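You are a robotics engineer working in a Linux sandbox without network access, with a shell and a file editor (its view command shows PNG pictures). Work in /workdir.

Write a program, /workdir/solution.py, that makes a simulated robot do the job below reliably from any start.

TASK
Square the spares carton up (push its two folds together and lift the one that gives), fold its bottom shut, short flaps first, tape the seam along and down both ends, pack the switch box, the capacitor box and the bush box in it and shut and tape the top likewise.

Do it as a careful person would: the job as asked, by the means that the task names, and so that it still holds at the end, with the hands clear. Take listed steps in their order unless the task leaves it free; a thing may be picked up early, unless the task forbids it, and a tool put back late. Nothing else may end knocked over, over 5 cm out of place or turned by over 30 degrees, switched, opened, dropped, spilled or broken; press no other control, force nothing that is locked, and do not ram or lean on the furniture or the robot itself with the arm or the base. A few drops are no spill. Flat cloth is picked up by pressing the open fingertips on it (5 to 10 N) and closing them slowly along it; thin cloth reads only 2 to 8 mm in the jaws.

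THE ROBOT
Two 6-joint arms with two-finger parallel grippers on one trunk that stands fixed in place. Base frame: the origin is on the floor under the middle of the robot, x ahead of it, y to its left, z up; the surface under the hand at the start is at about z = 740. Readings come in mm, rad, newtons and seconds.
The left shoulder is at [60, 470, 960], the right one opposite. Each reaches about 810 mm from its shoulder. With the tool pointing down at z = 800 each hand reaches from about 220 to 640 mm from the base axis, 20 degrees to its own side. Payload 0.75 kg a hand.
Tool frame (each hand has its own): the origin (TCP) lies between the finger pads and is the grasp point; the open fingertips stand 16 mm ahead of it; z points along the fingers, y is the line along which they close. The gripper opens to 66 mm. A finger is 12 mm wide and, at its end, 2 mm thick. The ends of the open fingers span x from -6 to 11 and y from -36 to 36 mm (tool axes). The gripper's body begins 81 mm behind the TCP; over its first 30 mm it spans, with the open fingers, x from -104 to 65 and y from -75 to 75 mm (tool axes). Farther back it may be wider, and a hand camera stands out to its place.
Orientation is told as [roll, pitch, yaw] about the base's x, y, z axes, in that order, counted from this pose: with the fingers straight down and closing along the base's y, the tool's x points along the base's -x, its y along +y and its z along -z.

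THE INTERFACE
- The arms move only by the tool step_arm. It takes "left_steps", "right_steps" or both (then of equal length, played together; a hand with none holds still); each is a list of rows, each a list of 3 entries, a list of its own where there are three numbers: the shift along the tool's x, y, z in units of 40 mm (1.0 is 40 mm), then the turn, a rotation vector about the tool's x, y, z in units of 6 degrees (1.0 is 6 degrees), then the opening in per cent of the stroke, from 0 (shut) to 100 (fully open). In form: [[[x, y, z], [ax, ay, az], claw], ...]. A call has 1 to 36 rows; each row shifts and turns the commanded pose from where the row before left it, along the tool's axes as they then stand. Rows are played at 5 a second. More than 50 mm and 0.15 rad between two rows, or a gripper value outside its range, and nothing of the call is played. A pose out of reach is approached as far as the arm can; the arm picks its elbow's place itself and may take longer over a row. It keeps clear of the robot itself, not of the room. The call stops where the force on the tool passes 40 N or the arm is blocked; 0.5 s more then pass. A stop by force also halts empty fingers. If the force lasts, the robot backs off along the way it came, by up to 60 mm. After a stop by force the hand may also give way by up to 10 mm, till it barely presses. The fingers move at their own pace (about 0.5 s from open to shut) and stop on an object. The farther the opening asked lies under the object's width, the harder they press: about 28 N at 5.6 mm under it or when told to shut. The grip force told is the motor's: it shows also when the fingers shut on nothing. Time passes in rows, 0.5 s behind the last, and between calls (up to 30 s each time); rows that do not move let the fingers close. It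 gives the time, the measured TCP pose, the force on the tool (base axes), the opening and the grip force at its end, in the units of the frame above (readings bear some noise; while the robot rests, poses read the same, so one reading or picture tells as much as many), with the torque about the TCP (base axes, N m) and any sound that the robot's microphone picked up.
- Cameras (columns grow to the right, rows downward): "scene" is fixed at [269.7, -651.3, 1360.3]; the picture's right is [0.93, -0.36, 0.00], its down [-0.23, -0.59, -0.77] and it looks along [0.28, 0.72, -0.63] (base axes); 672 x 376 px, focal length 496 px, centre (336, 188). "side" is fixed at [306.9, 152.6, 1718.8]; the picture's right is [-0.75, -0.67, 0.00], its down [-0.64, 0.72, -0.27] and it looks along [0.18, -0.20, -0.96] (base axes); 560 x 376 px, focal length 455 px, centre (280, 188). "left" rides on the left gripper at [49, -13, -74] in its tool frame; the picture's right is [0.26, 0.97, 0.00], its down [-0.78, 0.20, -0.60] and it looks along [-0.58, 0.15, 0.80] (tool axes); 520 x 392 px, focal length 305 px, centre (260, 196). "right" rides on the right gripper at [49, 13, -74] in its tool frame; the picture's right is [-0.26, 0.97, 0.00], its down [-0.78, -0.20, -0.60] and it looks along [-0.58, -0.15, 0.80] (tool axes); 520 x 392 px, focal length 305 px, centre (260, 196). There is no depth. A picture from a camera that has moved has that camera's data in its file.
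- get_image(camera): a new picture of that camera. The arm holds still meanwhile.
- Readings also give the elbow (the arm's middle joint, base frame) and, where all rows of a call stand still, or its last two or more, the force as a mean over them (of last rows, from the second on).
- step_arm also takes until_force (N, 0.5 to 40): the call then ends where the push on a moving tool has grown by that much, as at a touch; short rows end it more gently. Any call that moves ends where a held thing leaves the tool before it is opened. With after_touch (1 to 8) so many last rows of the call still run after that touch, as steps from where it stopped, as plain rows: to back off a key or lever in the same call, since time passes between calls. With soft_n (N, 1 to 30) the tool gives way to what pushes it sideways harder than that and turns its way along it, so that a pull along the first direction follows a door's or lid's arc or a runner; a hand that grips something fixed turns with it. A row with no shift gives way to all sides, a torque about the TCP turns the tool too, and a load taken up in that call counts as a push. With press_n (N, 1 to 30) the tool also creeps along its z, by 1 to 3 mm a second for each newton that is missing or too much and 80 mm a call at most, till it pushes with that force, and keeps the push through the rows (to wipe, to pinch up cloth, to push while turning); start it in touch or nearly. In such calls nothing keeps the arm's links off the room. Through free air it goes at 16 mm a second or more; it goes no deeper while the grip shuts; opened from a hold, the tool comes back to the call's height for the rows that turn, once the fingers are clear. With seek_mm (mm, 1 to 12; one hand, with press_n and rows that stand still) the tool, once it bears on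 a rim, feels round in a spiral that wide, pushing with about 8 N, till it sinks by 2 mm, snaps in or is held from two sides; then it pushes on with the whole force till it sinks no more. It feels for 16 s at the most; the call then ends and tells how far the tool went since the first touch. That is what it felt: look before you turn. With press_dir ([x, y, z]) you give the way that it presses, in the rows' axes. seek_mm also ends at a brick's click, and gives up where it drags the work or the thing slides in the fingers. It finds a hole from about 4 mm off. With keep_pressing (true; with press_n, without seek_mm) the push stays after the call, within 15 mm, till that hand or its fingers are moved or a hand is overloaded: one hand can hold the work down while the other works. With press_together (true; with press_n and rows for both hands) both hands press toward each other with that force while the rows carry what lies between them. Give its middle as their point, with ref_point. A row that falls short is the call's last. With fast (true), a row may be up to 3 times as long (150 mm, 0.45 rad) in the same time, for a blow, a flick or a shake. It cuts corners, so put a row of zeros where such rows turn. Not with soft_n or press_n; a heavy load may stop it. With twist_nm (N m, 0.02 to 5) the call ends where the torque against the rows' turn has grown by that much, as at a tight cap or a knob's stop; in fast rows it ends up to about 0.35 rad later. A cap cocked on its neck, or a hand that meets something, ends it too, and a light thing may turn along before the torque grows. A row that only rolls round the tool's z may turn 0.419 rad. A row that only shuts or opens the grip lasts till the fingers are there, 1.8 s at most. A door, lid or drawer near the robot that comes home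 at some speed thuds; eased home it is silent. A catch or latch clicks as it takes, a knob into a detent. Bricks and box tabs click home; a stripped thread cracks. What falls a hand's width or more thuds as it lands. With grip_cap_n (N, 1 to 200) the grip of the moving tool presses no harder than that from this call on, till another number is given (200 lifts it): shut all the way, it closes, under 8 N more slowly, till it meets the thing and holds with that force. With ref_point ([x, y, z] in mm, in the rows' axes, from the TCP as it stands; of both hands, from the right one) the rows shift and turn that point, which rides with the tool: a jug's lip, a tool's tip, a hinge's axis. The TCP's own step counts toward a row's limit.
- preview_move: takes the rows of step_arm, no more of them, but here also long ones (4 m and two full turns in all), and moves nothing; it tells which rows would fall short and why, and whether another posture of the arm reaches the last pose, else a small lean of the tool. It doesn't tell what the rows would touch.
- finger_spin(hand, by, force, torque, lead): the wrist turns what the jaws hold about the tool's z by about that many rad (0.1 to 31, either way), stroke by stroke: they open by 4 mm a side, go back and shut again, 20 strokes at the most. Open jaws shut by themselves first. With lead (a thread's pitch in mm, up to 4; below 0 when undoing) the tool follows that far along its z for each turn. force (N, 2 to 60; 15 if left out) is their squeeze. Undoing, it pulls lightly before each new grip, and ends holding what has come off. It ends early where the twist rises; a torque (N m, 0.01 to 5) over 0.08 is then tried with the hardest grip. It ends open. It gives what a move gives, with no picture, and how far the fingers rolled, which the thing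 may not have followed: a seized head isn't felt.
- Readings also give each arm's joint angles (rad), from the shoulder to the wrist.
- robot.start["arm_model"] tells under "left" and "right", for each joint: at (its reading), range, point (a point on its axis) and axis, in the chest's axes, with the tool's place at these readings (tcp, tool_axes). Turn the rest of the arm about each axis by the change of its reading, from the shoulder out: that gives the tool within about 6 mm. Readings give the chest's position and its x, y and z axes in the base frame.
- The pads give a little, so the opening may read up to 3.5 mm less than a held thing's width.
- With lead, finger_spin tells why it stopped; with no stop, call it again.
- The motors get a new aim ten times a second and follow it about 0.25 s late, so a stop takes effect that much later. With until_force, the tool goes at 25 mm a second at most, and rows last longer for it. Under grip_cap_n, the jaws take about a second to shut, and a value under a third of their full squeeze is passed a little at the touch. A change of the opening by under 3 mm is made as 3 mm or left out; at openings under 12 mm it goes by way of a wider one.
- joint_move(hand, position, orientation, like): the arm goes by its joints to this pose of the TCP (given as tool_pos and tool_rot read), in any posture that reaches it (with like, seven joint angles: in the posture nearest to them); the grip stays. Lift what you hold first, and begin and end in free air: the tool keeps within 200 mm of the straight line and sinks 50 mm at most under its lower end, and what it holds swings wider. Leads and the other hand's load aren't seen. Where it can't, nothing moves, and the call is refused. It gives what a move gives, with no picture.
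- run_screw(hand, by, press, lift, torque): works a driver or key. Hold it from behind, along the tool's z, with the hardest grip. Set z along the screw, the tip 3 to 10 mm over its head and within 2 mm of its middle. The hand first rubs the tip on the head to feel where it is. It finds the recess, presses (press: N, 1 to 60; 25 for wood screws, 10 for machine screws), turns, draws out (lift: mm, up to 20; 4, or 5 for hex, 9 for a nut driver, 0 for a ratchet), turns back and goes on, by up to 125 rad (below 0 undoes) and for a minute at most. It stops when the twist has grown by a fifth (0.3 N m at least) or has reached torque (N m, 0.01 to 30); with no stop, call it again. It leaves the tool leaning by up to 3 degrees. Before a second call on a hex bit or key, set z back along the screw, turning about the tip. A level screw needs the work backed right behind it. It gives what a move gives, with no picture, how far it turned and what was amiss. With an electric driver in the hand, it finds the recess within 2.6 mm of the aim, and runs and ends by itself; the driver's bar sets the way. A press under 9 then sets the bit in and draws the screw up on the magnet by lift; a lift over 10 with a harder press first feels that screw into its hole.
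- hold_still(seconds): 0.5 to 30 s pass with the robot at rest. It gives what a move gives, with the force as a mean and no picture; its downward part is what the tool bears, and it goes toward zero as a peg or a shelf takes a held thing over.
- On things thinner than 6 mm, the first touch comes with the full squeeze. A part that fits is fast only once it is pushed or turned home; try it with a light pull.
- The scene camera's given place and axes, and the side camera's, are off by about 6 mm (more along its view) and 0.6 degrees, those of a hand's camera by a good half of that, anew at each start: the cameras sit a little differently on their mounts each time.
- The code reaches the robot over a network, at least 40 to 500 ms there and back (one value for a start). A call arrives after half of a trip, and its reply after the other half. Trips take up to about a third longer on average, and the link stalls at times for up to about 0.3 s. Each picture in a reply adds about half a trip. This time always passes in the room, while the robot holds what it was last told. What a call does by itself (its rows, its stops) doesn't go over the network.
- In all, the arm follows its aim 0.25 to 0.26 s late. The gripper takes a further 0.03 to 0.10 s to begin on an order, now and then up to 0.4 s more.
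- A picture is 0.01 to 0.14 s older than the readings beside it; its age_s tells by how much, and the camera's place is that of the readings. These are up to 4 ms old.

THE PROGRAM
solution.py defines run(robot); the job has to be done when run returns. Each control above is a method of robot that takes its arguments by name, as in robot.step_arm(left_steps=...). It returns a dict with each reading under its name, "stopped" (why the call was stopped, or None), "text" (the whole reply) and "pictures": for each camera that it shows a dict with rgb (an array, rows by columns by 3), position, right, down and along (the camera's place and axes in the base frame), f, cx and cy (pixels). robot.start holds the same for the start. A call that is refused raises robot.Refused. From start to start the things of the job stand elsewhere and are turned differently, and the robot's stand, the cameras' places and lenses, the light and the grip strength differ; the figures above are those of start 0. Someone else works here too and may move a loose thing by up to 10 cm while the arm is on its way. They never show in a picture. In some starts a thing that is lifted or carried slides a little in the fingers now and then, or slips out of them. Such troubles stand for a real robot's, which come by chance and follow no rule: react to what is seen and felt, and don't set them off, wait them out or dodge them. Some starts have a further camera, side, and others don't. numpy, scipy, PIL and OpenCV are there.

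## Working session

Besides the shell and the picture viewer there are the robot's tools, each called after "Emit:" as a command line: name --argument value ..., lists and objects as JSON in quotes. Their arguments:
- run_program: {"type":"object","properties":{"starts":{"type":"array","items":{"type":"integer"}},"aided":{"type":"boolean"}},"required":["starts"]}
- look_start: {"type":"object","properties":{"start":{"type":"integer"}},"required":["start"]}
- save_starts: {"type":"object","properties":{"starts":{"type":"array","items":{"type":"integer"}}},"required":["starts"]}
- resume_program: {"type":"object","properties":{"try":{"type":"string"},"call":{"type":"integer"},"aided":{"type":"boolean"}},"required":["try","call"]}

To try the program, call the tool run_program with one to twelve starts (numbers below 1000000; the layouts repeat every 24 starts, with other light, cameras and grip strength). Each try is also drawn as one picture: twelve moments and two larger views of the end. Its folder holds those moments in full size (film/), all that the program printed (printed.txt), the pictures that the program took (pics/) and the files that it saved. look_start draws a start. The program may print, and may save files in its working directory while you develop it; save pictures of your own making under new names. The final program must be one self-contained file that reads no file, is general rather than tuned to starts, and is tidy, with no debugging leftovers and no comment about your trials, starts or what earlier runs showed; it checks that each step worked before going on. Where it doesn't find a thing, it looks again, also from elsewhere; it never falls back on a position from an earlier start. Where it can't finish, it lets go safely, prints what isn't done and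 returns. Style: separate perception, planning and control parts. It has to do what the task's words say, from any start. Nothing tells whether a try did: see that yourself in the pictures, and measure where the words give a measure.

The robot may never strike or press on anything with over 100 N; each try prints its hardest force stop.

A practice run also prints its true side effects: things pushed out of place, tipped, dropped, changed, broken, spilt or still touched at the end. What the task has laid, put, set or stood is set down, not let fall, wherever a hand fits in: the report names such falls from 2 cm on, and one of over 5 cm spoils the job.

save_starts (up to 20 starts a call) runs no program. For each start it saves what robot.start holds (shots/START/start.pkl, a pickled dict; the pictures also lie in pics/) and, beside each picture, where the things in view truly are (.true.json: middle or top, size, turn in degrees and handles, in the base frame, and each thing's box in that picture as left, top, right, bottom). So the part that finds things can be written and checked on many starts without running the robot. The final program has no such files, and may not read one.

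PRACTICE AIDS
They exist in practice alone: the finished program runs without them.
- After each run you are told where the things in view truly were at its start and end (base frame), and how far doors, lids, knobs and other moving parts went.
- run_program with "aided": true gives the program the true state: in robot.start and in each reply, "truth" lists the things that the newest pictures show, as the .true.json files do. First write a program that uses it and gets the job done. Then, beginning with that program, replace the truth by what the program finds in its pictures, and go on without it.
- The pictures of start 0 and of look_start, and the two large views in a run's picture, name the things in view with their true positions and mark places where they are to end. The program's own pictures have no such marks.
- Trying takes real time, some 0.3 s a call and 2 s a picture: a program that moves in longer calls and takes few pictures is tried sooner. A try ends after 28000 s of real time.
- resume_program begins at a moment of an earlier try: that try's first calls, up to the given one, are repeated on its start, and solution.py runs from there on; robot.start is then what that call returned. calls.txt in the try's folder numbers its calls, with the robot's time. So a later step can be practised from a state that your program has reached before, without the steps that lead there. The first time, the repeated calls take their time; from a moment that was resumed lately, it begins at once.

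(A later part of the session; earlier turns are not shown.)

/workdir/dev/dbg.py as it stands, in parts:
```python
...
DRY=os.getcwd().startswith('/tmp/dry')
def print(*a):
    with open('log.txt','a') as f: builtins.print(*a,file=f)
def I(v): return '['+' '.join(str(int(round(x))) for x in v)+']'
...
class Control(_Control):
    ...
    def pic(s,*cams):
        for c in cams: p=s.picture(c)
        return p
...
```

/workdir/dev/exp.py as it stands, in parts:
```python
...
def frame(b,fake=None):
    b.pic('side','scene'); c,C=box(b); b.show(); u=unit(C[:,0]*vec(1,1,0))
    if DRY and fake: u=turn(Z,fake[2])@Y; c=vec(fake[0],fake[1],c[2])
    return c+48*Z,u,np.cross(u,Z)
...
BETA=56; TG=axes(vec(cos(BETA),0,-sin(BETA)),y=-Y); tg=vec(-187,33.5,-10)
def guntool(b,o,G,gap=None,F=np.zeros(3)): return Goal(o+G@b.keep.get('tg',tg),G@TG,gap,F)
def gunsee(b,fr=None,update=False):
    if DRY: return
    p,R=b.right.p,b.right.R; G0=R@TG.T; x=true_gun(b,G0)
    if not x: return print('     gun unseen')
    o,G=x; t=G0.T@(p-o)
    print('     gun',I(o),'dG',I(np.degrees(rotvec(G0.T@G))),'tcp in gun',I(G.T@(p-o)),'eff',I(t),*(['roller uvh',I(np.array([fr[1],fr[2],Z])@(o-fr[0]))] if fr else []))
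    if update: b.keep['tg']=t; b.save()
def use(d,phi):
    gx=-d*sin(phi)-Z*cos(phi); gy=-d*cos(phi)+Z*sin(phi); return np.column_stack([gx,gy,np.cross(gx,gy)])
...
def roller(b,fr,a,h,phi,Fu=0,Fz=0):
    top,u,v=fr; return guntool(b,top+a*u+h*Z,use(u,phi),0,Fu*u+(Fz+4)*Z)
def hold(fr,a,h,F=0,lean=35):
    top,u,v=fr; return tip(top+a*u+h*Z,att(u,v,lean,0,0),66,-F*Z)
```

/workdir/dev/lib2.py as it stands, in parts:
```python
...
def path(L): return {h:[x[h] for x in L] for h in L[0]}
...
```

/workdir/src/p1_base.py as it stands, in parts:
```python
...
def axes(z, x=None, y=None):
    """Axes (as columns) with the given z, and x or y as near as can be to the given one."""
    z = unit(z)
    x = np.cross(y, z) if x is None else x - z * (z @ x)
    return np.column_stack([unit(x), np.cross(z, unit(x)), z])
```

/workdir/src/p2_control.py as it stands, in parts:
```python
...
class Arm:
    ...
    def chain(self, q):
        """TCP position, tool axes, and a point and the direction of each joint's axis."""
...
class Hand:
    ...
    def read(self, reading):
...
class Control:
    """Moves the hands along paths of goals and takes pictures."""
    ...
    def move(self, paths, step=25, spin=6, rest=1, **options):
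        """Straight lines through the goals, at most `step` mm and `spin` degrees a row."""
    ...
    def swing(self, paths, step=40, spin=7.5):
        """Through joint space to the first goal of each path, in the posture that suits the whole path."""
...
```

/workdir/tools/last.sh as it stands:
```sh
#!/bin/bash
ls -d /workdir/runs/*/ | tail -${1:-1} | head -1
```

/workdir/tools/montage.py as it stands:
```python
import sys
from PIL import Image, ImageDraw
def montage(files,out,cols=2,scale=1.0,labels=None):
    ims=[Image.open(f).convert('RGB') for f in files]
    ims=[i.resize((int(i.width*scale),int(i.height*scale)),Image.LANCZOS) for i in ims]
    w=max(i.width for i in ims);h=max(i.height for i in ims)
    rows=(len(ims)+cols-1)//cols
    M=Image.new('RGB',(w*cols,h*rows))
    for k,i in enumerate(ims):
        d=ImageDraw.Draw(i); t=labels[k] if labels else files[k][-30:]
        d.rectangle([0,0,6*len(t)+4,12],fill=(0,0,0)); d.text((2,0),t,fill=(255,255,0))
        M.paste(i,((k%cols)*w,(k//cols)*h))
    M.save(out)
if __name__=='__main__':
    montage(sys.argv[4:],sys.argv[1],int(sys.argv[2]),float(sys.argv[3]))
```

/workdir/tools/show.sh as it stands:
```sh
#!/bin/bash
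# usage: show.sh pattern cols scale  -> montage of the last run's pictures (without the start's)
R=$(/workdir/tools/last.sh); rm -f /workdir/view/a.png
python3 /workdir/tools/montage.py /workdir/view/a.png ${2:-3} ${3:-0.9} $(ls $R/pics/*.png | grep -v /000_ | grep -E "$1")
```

View /workdir/view/a.png

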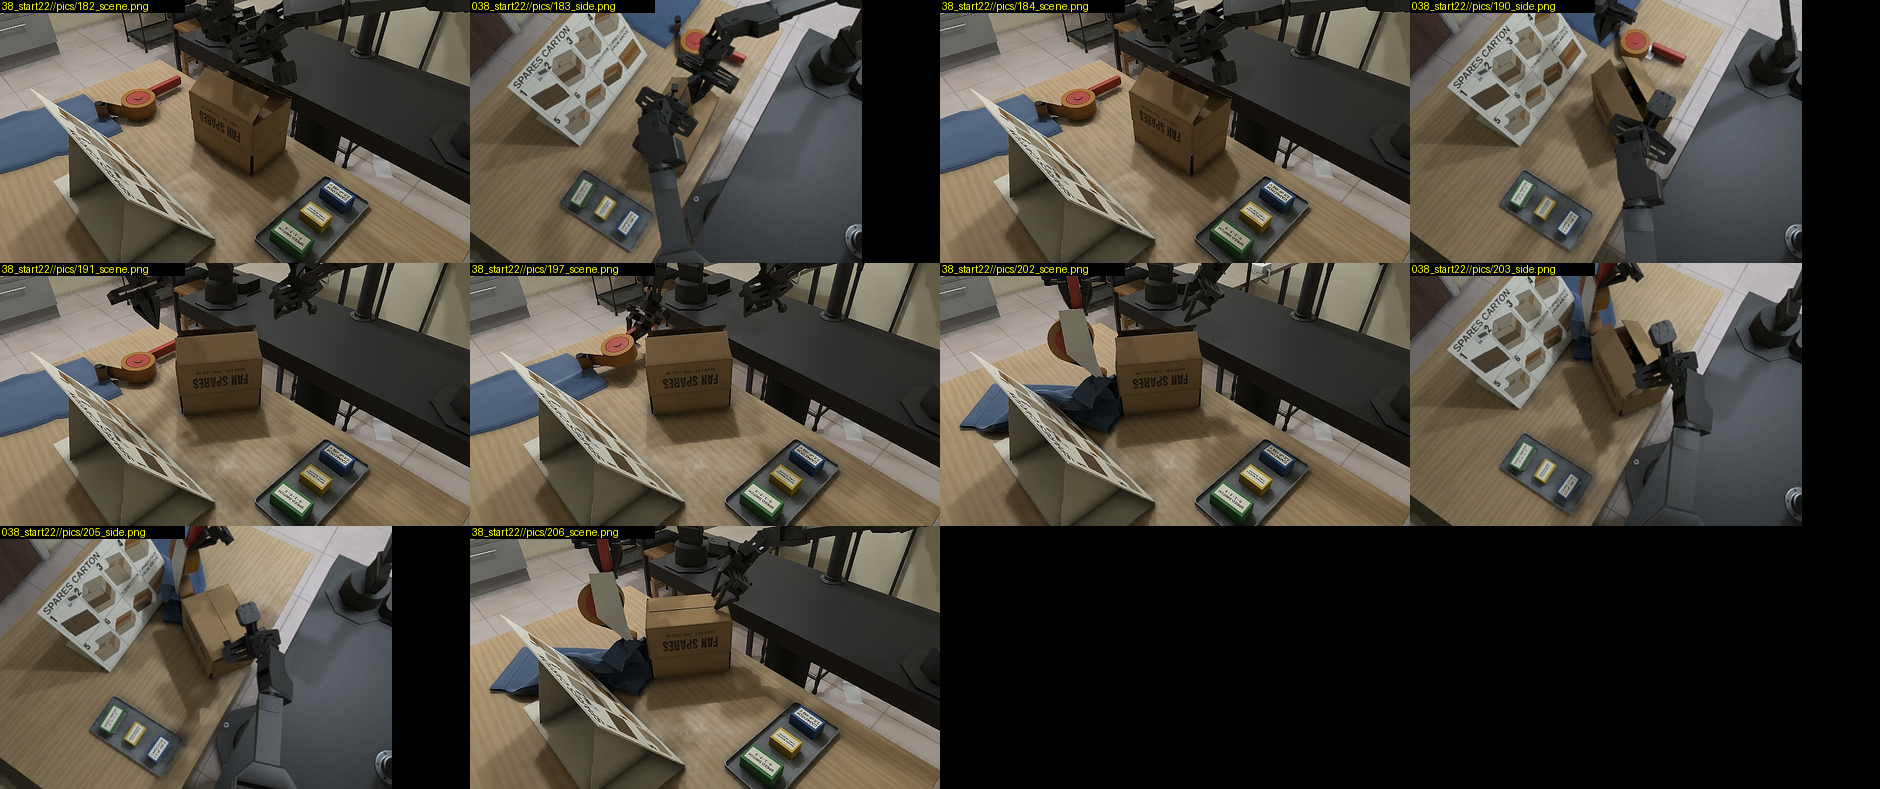

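```bash
cd /workdir
python3 - <<'E'
s=open('dev/exp.py').read()
s=s.replace("G@TG,gap,F)","G@b.keep.get('TG',TG),gap,F)").replace("G0=R@TG.T;","G0=R@b.keep.get('TG',TG).T;")
s+='''def setbeta(b,beta): b.keep['TG']=axes(vec(cos(beta),0,-sin(beta)),y=-Y)
'''
open('dev/exp.py','w').write(s)
E
cat > solution.py <<'E'
import sys; sys.path.insert(0,'/workdir/dev')
from exp import *
def run(robot):
    b=Control(robot,'038_start22',153)
    setbeta(b,42); fr=frame(b)
    g=lambda x,z,F=0:guntool(b,vec(x,-340,z),use(-X,15),0,(4-F)*Z)
    b.swing({'right':[g(560,830),g(560,752),g(400,752)]},step=25,spin=5); b.pic('scene'); gunsee(b)
    b.move({'right':g(560,752,6)},10); b.move({'right':g(400,752,6)},8); b.pic('scene'); gunsee(b)
    b.move({'right':g(400,900)},15); b.pic('scene'); gunsee(b)
    b.swing({'left':hold(fr,70,75)})
    S=[roller(b,fr,-122,-45,0),roller(b,fr,-122,13,0),roller(b,fr,20,13,0),roller(b,fr,110,13,45),roller(b,fr,122,-45,50),roller(b,fr,130,-45,25)]
    b.swing({'right':[roller(b,fr,-180,20,0)]+S},step=25,spin=5)
    b.move({'right':roller(b,fr,-160,-45,0)},18); b.pic('scene'); gunsee(b,fr,True)
    b.move({'left':[hold(fr,70,35),hold(fr,70,15,8),hold(fr,70,2,14)]},8); b.pic('left'); frame(b)
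    if DRY:
        for g in S: b.move({'right':g}); print('Q',b.right.q,I(b.right.arm.chain(b.right.q)[2][3]))
E
python3 tools/dry.py 038_start22 153 | cut -c1-160 | grep .
```

```text
#155 #156 #158 #159 #161 #163 #165 #166 #168 #171 #172 
Q [ 0.4  0.2  1.5  0.5  0.9 -0.8] [448 -300 1202]
#173 
Q [ 0.4  0.2  1.3  0.4  1.  -0.7] [448 -300 1260]
#174 
Q [ 0.7  0.   1.5  0.2  0.9 -0.3] [332 -218 1260]
#175 
Q [ 1.6  0.3  1.4 -1.   1.3  0.6] [57 -24 1186]
#176 
Q [ 1.6  0.4  1.5 -1.1  1.3  0.7] [29 -4 1108]
#177 
Q [ 1.4  0.2  1.6 -0.8  0.9  0.6] [123 -71 1185]
took 47
```

Emit:
resume_program --try "038_start22" --call 153 --aided true

```text
start 22: the program ran to its end; ended at 516 s after 18 calls; force stops 0; side effects: work shorts was pushed out of place; spares carton back bottom is still touched; spares carton front bottom is still touched; tape gun is still touched; picture: runs/039_start22/film.png
truly, at the start (base frame, mm): spares carton middle [452.0, 30.0, 742.0], turned -90.0 degrees; switch box middle [537.0, 285.0, 762.0], turned -87.0 degrees; spares carton inside top [410.0, 30.0, 818.0], turned -90.0 degrees; capacitor box middle [367.0, 285.0, 761.0], turned -93.0 degrees; bush box middle [452.0, 285.0, 759.0], turned -90.0 degrees; spares tray middle [452.0, 285.0, 746.0], turned -90.0 degrees; spares carton back bottom flap middle [366.0, -120.0, 751.0], turned to 0.0 degrees (shut 90.0, open 0.0); spares carton front bottom flap middle [366.0, 30.0, 742.0], turned to 0.0 degrees (shut 90.0, open 0.0); spares carton left bottom flap middle [370.0, 65.0, 748.0], turned to 0.0 degrees (shut 90.0, open 0.0); spares carton back wall middle [452.0, -120.0, 751.0], turned to 178.0 degrees (shut 90.0, open 0.0); spares carton left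 wall middle [452.0, 65.0, 748.0], turned to 2.0 degrees (shut 90.0, open 0.0); spares carton back top flap middle [539.0, -120.0, 751.0], turned to 0.0 degrees (shut 90.0, open 0.0); spares carton front top flap middle [539.0, 30.0, 742.0], turned to 0.0 degrees (shut 90.0, open 0.0); spares carton left top flap middle [535.0, 65.0, 748.0], turned to 0.0 degrees (shut 90.0, open 0.0); leaflet middle [742.0, -45.0, 873.0], turned -90.0 degrees; red tape gun middle [472.0, -375.0, 769.0], turned 0.0 degrees
truly, at the end (base frame, mm): spares carton middle [345.0, -171.0, 864.0], turned -34.0 degrees; switch box middle [537.0, 285.0, 762.0], turned -87.0 degrees; spares carton inside top [389.0, -108.0, 906.0], turned -34.0 degrees; capacitor box middle [367.0, 285.0, 761.0], turned -93.0 degrees; bush box middle [452.0, 285.0, 759.0], turned -90.0 degrees; spares carton left bottom flap middle [330.0, -70.0, 908.0], turned to 90.0 degrees (shut 90.0, open 0.0); red tape gun middle [561.0, -229.0, 1006.0], turned -127.0 degrees; spares carton left wall middle [300.0, -47.0, 864.0], turned to 87.4 degrees (shut 90.0, open 0.0); spares carton front bottom flap middle [367.0, -140.0, 913.0], turned to 88.7 degrees (shut 90.0, open 0.0); spares carton back bottom flap middle [416.0, -80.0, 912.0], turned to 90.3 degrees (shut 90.0, open 0.0); spares carton back wall middle [438.0, -49.0, 864.0], turned to 92.6 degrees (shut 90.0, open 0.0); spares carton left top flap middle [299.0, -46.0, 781.0], turned to -0.2 degrees (shut 90.0, open 0.0); spares carton right bottom flap middle [453.0, -150.0, 908.0], turned to 90.0 degrees (shut 90.0, open 0.0); spares carton right wall middle [484.0, -173.0, 864.0], turned to 87.4 degrees (shut 90.0, open 0.0); spares carton back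 top flap middle [438.0, -48.0, 778.0], turned to -0.4 degrees (shut 90.0, open 0.0); spares carton right top flap middle [484.0, -173.0, 781.0], turned to 0.1 degrees (shut 90.0, open 0.0)
truly, parts that move: spares carton back bottom flap turns from 90 (shut) to 0 (open) degrees: 0 at the start, 0 to 90.3 on the way, 90.3 at the end; spares carton front bottom flap turns from 90 (shut) to 0 (open) degrees: 0 at the start, 0 to 88.7 on the way, 88.7 at the end; spares carton left bottom flap turns from 90 (shut) to 0 (open) degrees: 0 at the start, 0 to 90 on the way, 90 at the end; spares carton back wall turns from 90 (shut) to 0 (open) degrees: 178 at the start, 89.7 to 178 on the way, 92.6 at the end; spares carton left wall turns from 90 (shut) to 0 (open) degrees: 2 at the start, 2 to 90.3 on the way, 87.4 at the end; spares carton back top flap turns from 90 (shut) to 0 (open) degrees: 0 at the start, -0.4 to 0.3 on the way, -0.4 at the end; spares carton front top flap turns from 90 (shut) to 0 (open) degrees: 0 at the start, 0 to 4.8 on the way, 4.8 at the end; spares carton left top flap turns from 90 (shut) to 0 (open) degrees: 0 at the start, -0.2 to 0 on the way, -0.2 at the end
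```

```bash
cd /workdir; grep -v ^Q $(tools/last.sh)/log.txt; tools/show.sh 'scene|left' 4 0.7
```

```text
#155 478s || [392 -109 864] y55 w[0 0 -100] a87 B[52 52 89 89] T[4 - -0 0]
#156 484s |r [542 -332 1018] e[-2 -2 -1] F[-4 0 -6] o22 || [392 -109 864] y55 w[0 0 -100] a87 B[52 52 89 89] T[- 0 -0 0]
     gun [567 -348 832] dG [2 -2 1] tcp in gun [-187 24 -8] eff [-187 22 -14]
#158 487s |r [542 -331 943] e[-2 -1 2] F[1 -1 4] o22 || [392 -109 864] y55 w[0 0 -100] a87 B[52 52 89 89] T[- 0 -0 0]
#159 492s |r [383 -332 940] e[-1 -2 -1] F[3 -1 -1] o22 || [392 -109 864] y55 w[0 0 -100] a87 B[52 52 89 89] T[4 - -0 0]
     gun [408 -353 753] dG [-1 -2 1] tcp in gun [-188 27 -11] eff [-188 23 -19]
#161 496s |r [382 -330 1088] e[-2 0 -1] F[0 -1 -6] o22 || [392 -109 864] y55 w[0 0 -100] a87 B[52 52 89 89] T[4 0 -0 -]
     gun [407 -347 902] dG [1 -2 1] tcp in gun [-187 24 -9] eff [-187 21 -16]
#163 499s |l [326 -63 999] e[-1 0 -1] F[-2 4 -1] || [392 -109 864] y55 w[0 0 -100] a87 B[52 52 89 89] T[4 0 -0 -]
#165 510s |r [570 -223 1121] e[-2 1 2] F[-5 -2 -7] o22 || [392 -109 864] y55 w[0 0 -100] a87 B[52 52 89 89] T[4 0 -0 -]
#166 512s |r [555 -212 1050] e[-1 0 -3] F[6 2 -3] o22 || [392 -109 864] y55 w[0 0 -100] a87 B[52 52 89 89] T[4 0 -0 -]
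     gun [517 -205 864] dG [2 -2 1] tcp in gun [-187 35 -7] eff [-187 33 -13] roller uvh [-157 -6 -48]
#168 515s |l [325 -67 927] e[-2 -3 0] F[-2 -1 18] || [391 -110 864] y55 w[0 0 -100] a87 B[89 90 90 90] T[5 -0 -0 -]
#171 515s || [392 -110 864] y55 w[0 0 -100] a87 B[89 90 90 90] T[- -0 -0 0]
```

View /workdir/view/a.png

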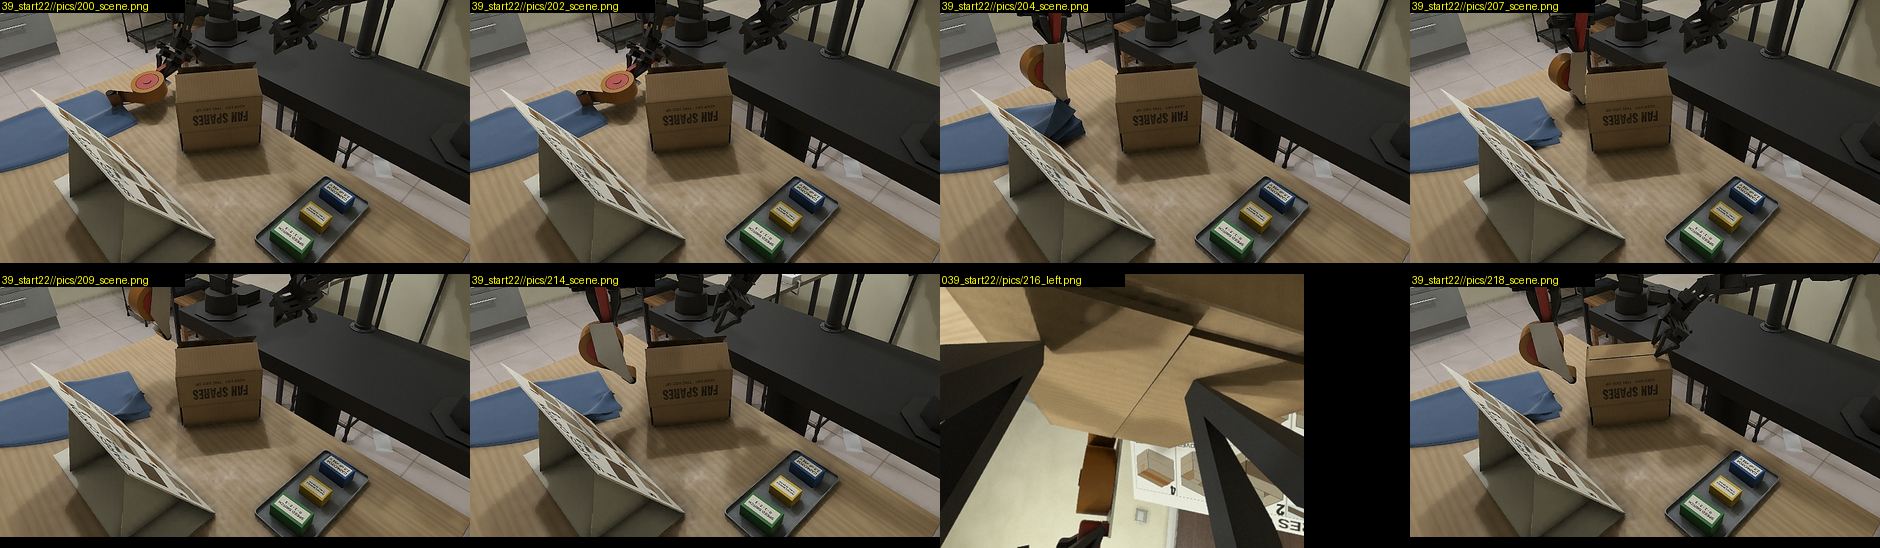

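```bash
cd /workdir
cat > solution.py <<'E'
import sys; sys.path.insert(0,'/workdir/dev')
from exp import *
def run(robot):
    b=Control(robot,'039_start22',171)
    fr=frame(b); F=6
    b.move({'right':[roller(b,fr,-124,-45,0),roller(b,fr,-122,-45,0,F)]},6,rest=3); b.pic('scene'); gunsee(b,fr)
    b.move({'right':roller(b,fr,-122,-5,0,F)},5); b.pic('scene'); gunsee(b,fr)
    b.move({'right':[roller(b,fr,-110-12*cos(a),1.5+12*sin(a),0,F*cos(a),-F*sin(a)) for a in (0,30,60,90)]+[roller(b,fr,-85,13.5,0,0,-8)]},5); b.pic('scene','left'); gunsee(b,fr)
    b.move({'right':roller(b,fr,0,13.5,5,0,-8)},6); b.pic('scene','left','side'); gunsee(b,fr)
    print(b.r['text']); print([k for k in b.truth])
E
python3 tools/dry.py 039_start22 171 | cut -c1-160 | grep .
```

```text
#173 #174 #176 #178 #181 took 14
```

Emit:
resume_program --try "039_start22" --call 171 --aided true

```text
start 22: the program ran to its end; ended at 532 s after 13 calls; force stops 0; side effects: work shorts was pushed out of place; spares carton back bottom is still touched; spares carton front bottom is still touched; tape gun is still touched; picture: runs/040_start22/film.png
truly, at the start (base frame, mm): spares carton middle [452.0, 30.0, 742.0], turned -90.0 degrees; switch box middle [537.0, 285.0, 762.0], turned -87.0 degrees; spares carton inside top [410.0, 30.0, 818.0], turned -90.0 degrees; capacitor box middle [367.0, 285.0, 761.0], turned -93.0 degrees; bush box middle [452.0, 285.0, 759.0], turned -90.0 degrees; spares tray middle [452.0, 285.0, 746.0], turned -90.0 degrees; spares carton back bottom flap middle [366.0, -120.0, 751.0], turned to 0.0 degrees (shut 90.0, open 0.0); spares carton front bottom flap middle [366.0, 30.0, 742.0], turned to 0.0 degrees (shut 90.0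, open 0.0); spares carton left bottom flap middle [370.0, 65.0, 748.0], turned to 0.0 degrees (shut 90.0, open 0.0); spares carton back wall middle [452.0, -120.0, 751.0], turned to 178.0 degrees (shut 90.0, open 0.0); spares carton left wall middle [452.0, 65.0, 748.0], turned to 2.0 degrees (shut 90.0, open 0.0); spares carton back top flap middle [539.0, -120.0, 751.0], turned to 0.0 degrees (shut 90.0, open 0.0); spares carton front top flap middle [539.0, 30.0, 742.0], turned to 0.0 degrees (shut 90.0, open 0.0); spares carton left top flap middle [535.0, 65.0, 748.0], turned to 0.0 degrees (shut 90.0, open 0.0); leaflet middle [742.0, -45.0, 873.0], turned -90.0 degrees; red tape gun middle [472.0, -375.0, 769.0], turned 0.0 degrees
truly, at the end (base frame, mm): spares carton middle [335.0, -175.0, 868.0], turned -35.0 degrees; switch box middle [537.0, 285.0, 762.0], turned -87.0 degrees; spares carton inside top [377.0, -111.0, 910.0], turned -35.0 degrees; capacitor box middle [367.0, 285.0, 761.0], turned -93.0 degrees; bush box middle [452.0, 285.0, 759.0], turned -90.0 degrees; spares carton left bottom flap middle [318.0, -72.0, 909.0], turned to 90.0 degrees (shut 90.0, open 0.0); red tape gun middle [477.0, -184.0, 1067.0], turned -53.0 degrees; spares carton left wall middle [290.0, -50.0, 863.0], turned to 87.4 degrees (shut 90.0, open 0.0); spares carton front bottom flap middle [355.0, -142.0, 917.0], turned to 88.7 degrees (shut 90.0, open 0.0); spares carton back bottom flap middle [404.0, -82.0, 916.0], turned to 90.3 degrees (shut 90.0, open 0.0); spares carton back wall middle [428.0, -52.0, 869.0], turned to 92.6 degrees (shut 90.0, open 0.0); spares carton left top flap middle [293.0, -52.0, 780.0], turned to -0.2 degrees (shut 90.0, open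 0.0); spares carton right bottom flap middle [441.0, -153.0, 916.0], turned to 90.0 degrees (shut 90.0, open 0.0); spares carton back top flap middle [434.0, -51.0, 783.0], turned to -6.5 degrees (shut 90.0, open 0.0); spares carton right wall middle [473.0, -177.0, 874.0], turned to 87.4 degrees (shut 90.0, open 0.0); spares carton right top flap middle [477.0, -179.0, 791.0], turned to 0.1 degrees (shut 90.0, open 0.0)
truly, parts that move: spares carton back bottom flap turns from 90 (shut) to 0 (open) degrees: 0 at the start, 0 to 90.3 on the way, 90.3 at the end; spares carton front bottom flap turns from 90 (shut) to 0 (open) degrees: 0 at the start, 0 to 88.7 on the way, 88.7 at the end; spares carton left bottom flap turns from 90 (shut) to 0 (open) degrees: 0 at the start, 0 to 90 on the way, 90 at the end; spares carton back wall turns from 90 (shut) to 0 (open) degrees: 178 at the start, 92.6 to 178 on the way, 92.6 at the end; spares carton left wall turns from 90 (shut) to 0 (open) degrees: 2 at the start, 2 to 87.4 on the way, 87.4 at the end; spares carton back top flap turns from 90 (shut) to 0 (open) degrees: 0 at the start, -6.5 to 0.3 on the way, -6.5 at the end; spares carton front top flap turns from 90 (shut) to 0 (open) degrees: 0 at the start, 0 to 4.8 on the way, 4.8 at the end; spares carton left top flap turns from 90 (shut) to 0 (open) degrees: 0 at the start, -0.2 to 0 on the way, -0.2 at the end
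```

```bash
cd /workdir; grep -v -E '^Q|^left_|^chest|^right_(joint|elbow|tool)' $(tools/last.sh)/log.txt | cut -c1-250; tools/show.sh 'scene|left' 4 0.7
```

```text
#173 515s || [392 -110 864] y55 w[0 0 -100] a87 B[89 90 90 90] T[- -0 -0 0]
   SOUND heard: rip
#174 519s |r [525 -188 1052] e[-1 0 -2] F[7 -1 -4] o22 || [392 -110 864] y55 w[0 0 -100] a87 B[89 90 90 90] T[- -0 -0 0]
     gun [492 -187 864] dG [-1 -2 1] tcp in gun [-188 34 -8] eff [-188 30 -16] roller uvh [-126 -6 -48]
   SOUND heard: rip
#176 522s |r [524 -186 1090] e[-2 3 -3] F[4 -3 -7] o22 || [392 -110 864] y55 w[0 0 -100] a87 B[89 90 90 90] T[- -0 -0 0]
     gun [492 -186 902] dG [-2 -2 2] tcp in gun [-188 34 -8] eff [-188 29 -17] roller uvh [-125 -5 -10]
   SOUND heard: rip
#178 526s |r [510 -187 1096] e[14 -20 -17] F[8 -2 -4] o22 || [392 -110 864] y55 w[0 0 -100] a87 B[89 90 90 90] T[- -0 -0 0]
     gun [487 -193 906] dG [2 -1 4] tcp in gun [-188 34 -9] eff [-190 21 -10] roller uvh [-125 -13 -6]
#181 531s |r [457 -154 1103] e[44 -45 -11] F[18 -7 -3] o25 || [382 -113 868] y55 w[5 -2 -100] a87 B[89 90 90 90] T[- -6 -0 0]
     gun [468 -206 919] dG [-9 -4 11] tcp in gun [-188 34 -9] eff [-190 -4 -25] roller uvh [-117 -35 7]
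t: 531.0
right_contact_force: [17.5, -6.9, -2.6]
right_wrist_torque: [-1.49, -2.15, 0.39]
right_opening: 24.7
right_grasp_force: 33.1
right joints allow a turn about the tool's z of: [3.316, -2.793]
['spares carton', 'switch box', 'inside', 'capacitor box', 'bush box', 'spares tray', 'back bottom flap', 'front bottom flap', 'left bottom flap', 'back wall', 'left wall', 'back top flap', 'front top flap', 'left top flap', 'leaflet', 'red tape gun'
```

View /workdir/view/a.png

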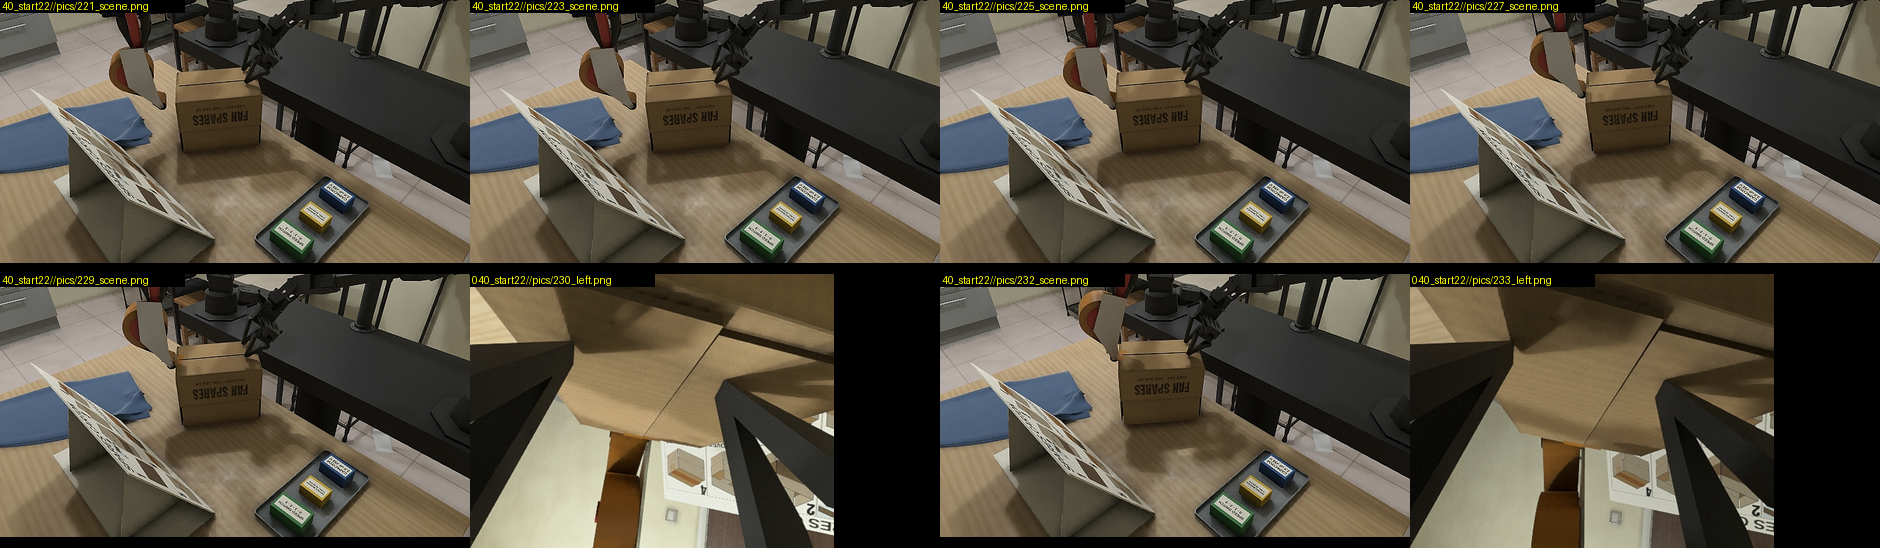

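```bash
cd /workdir; ls; ls runs | tail -5
```

```text
dev
pics
runs
shots
solution.py
src
start0
tools
view
036_start22
037_start22
038_start22
039_start22
040_start22
```

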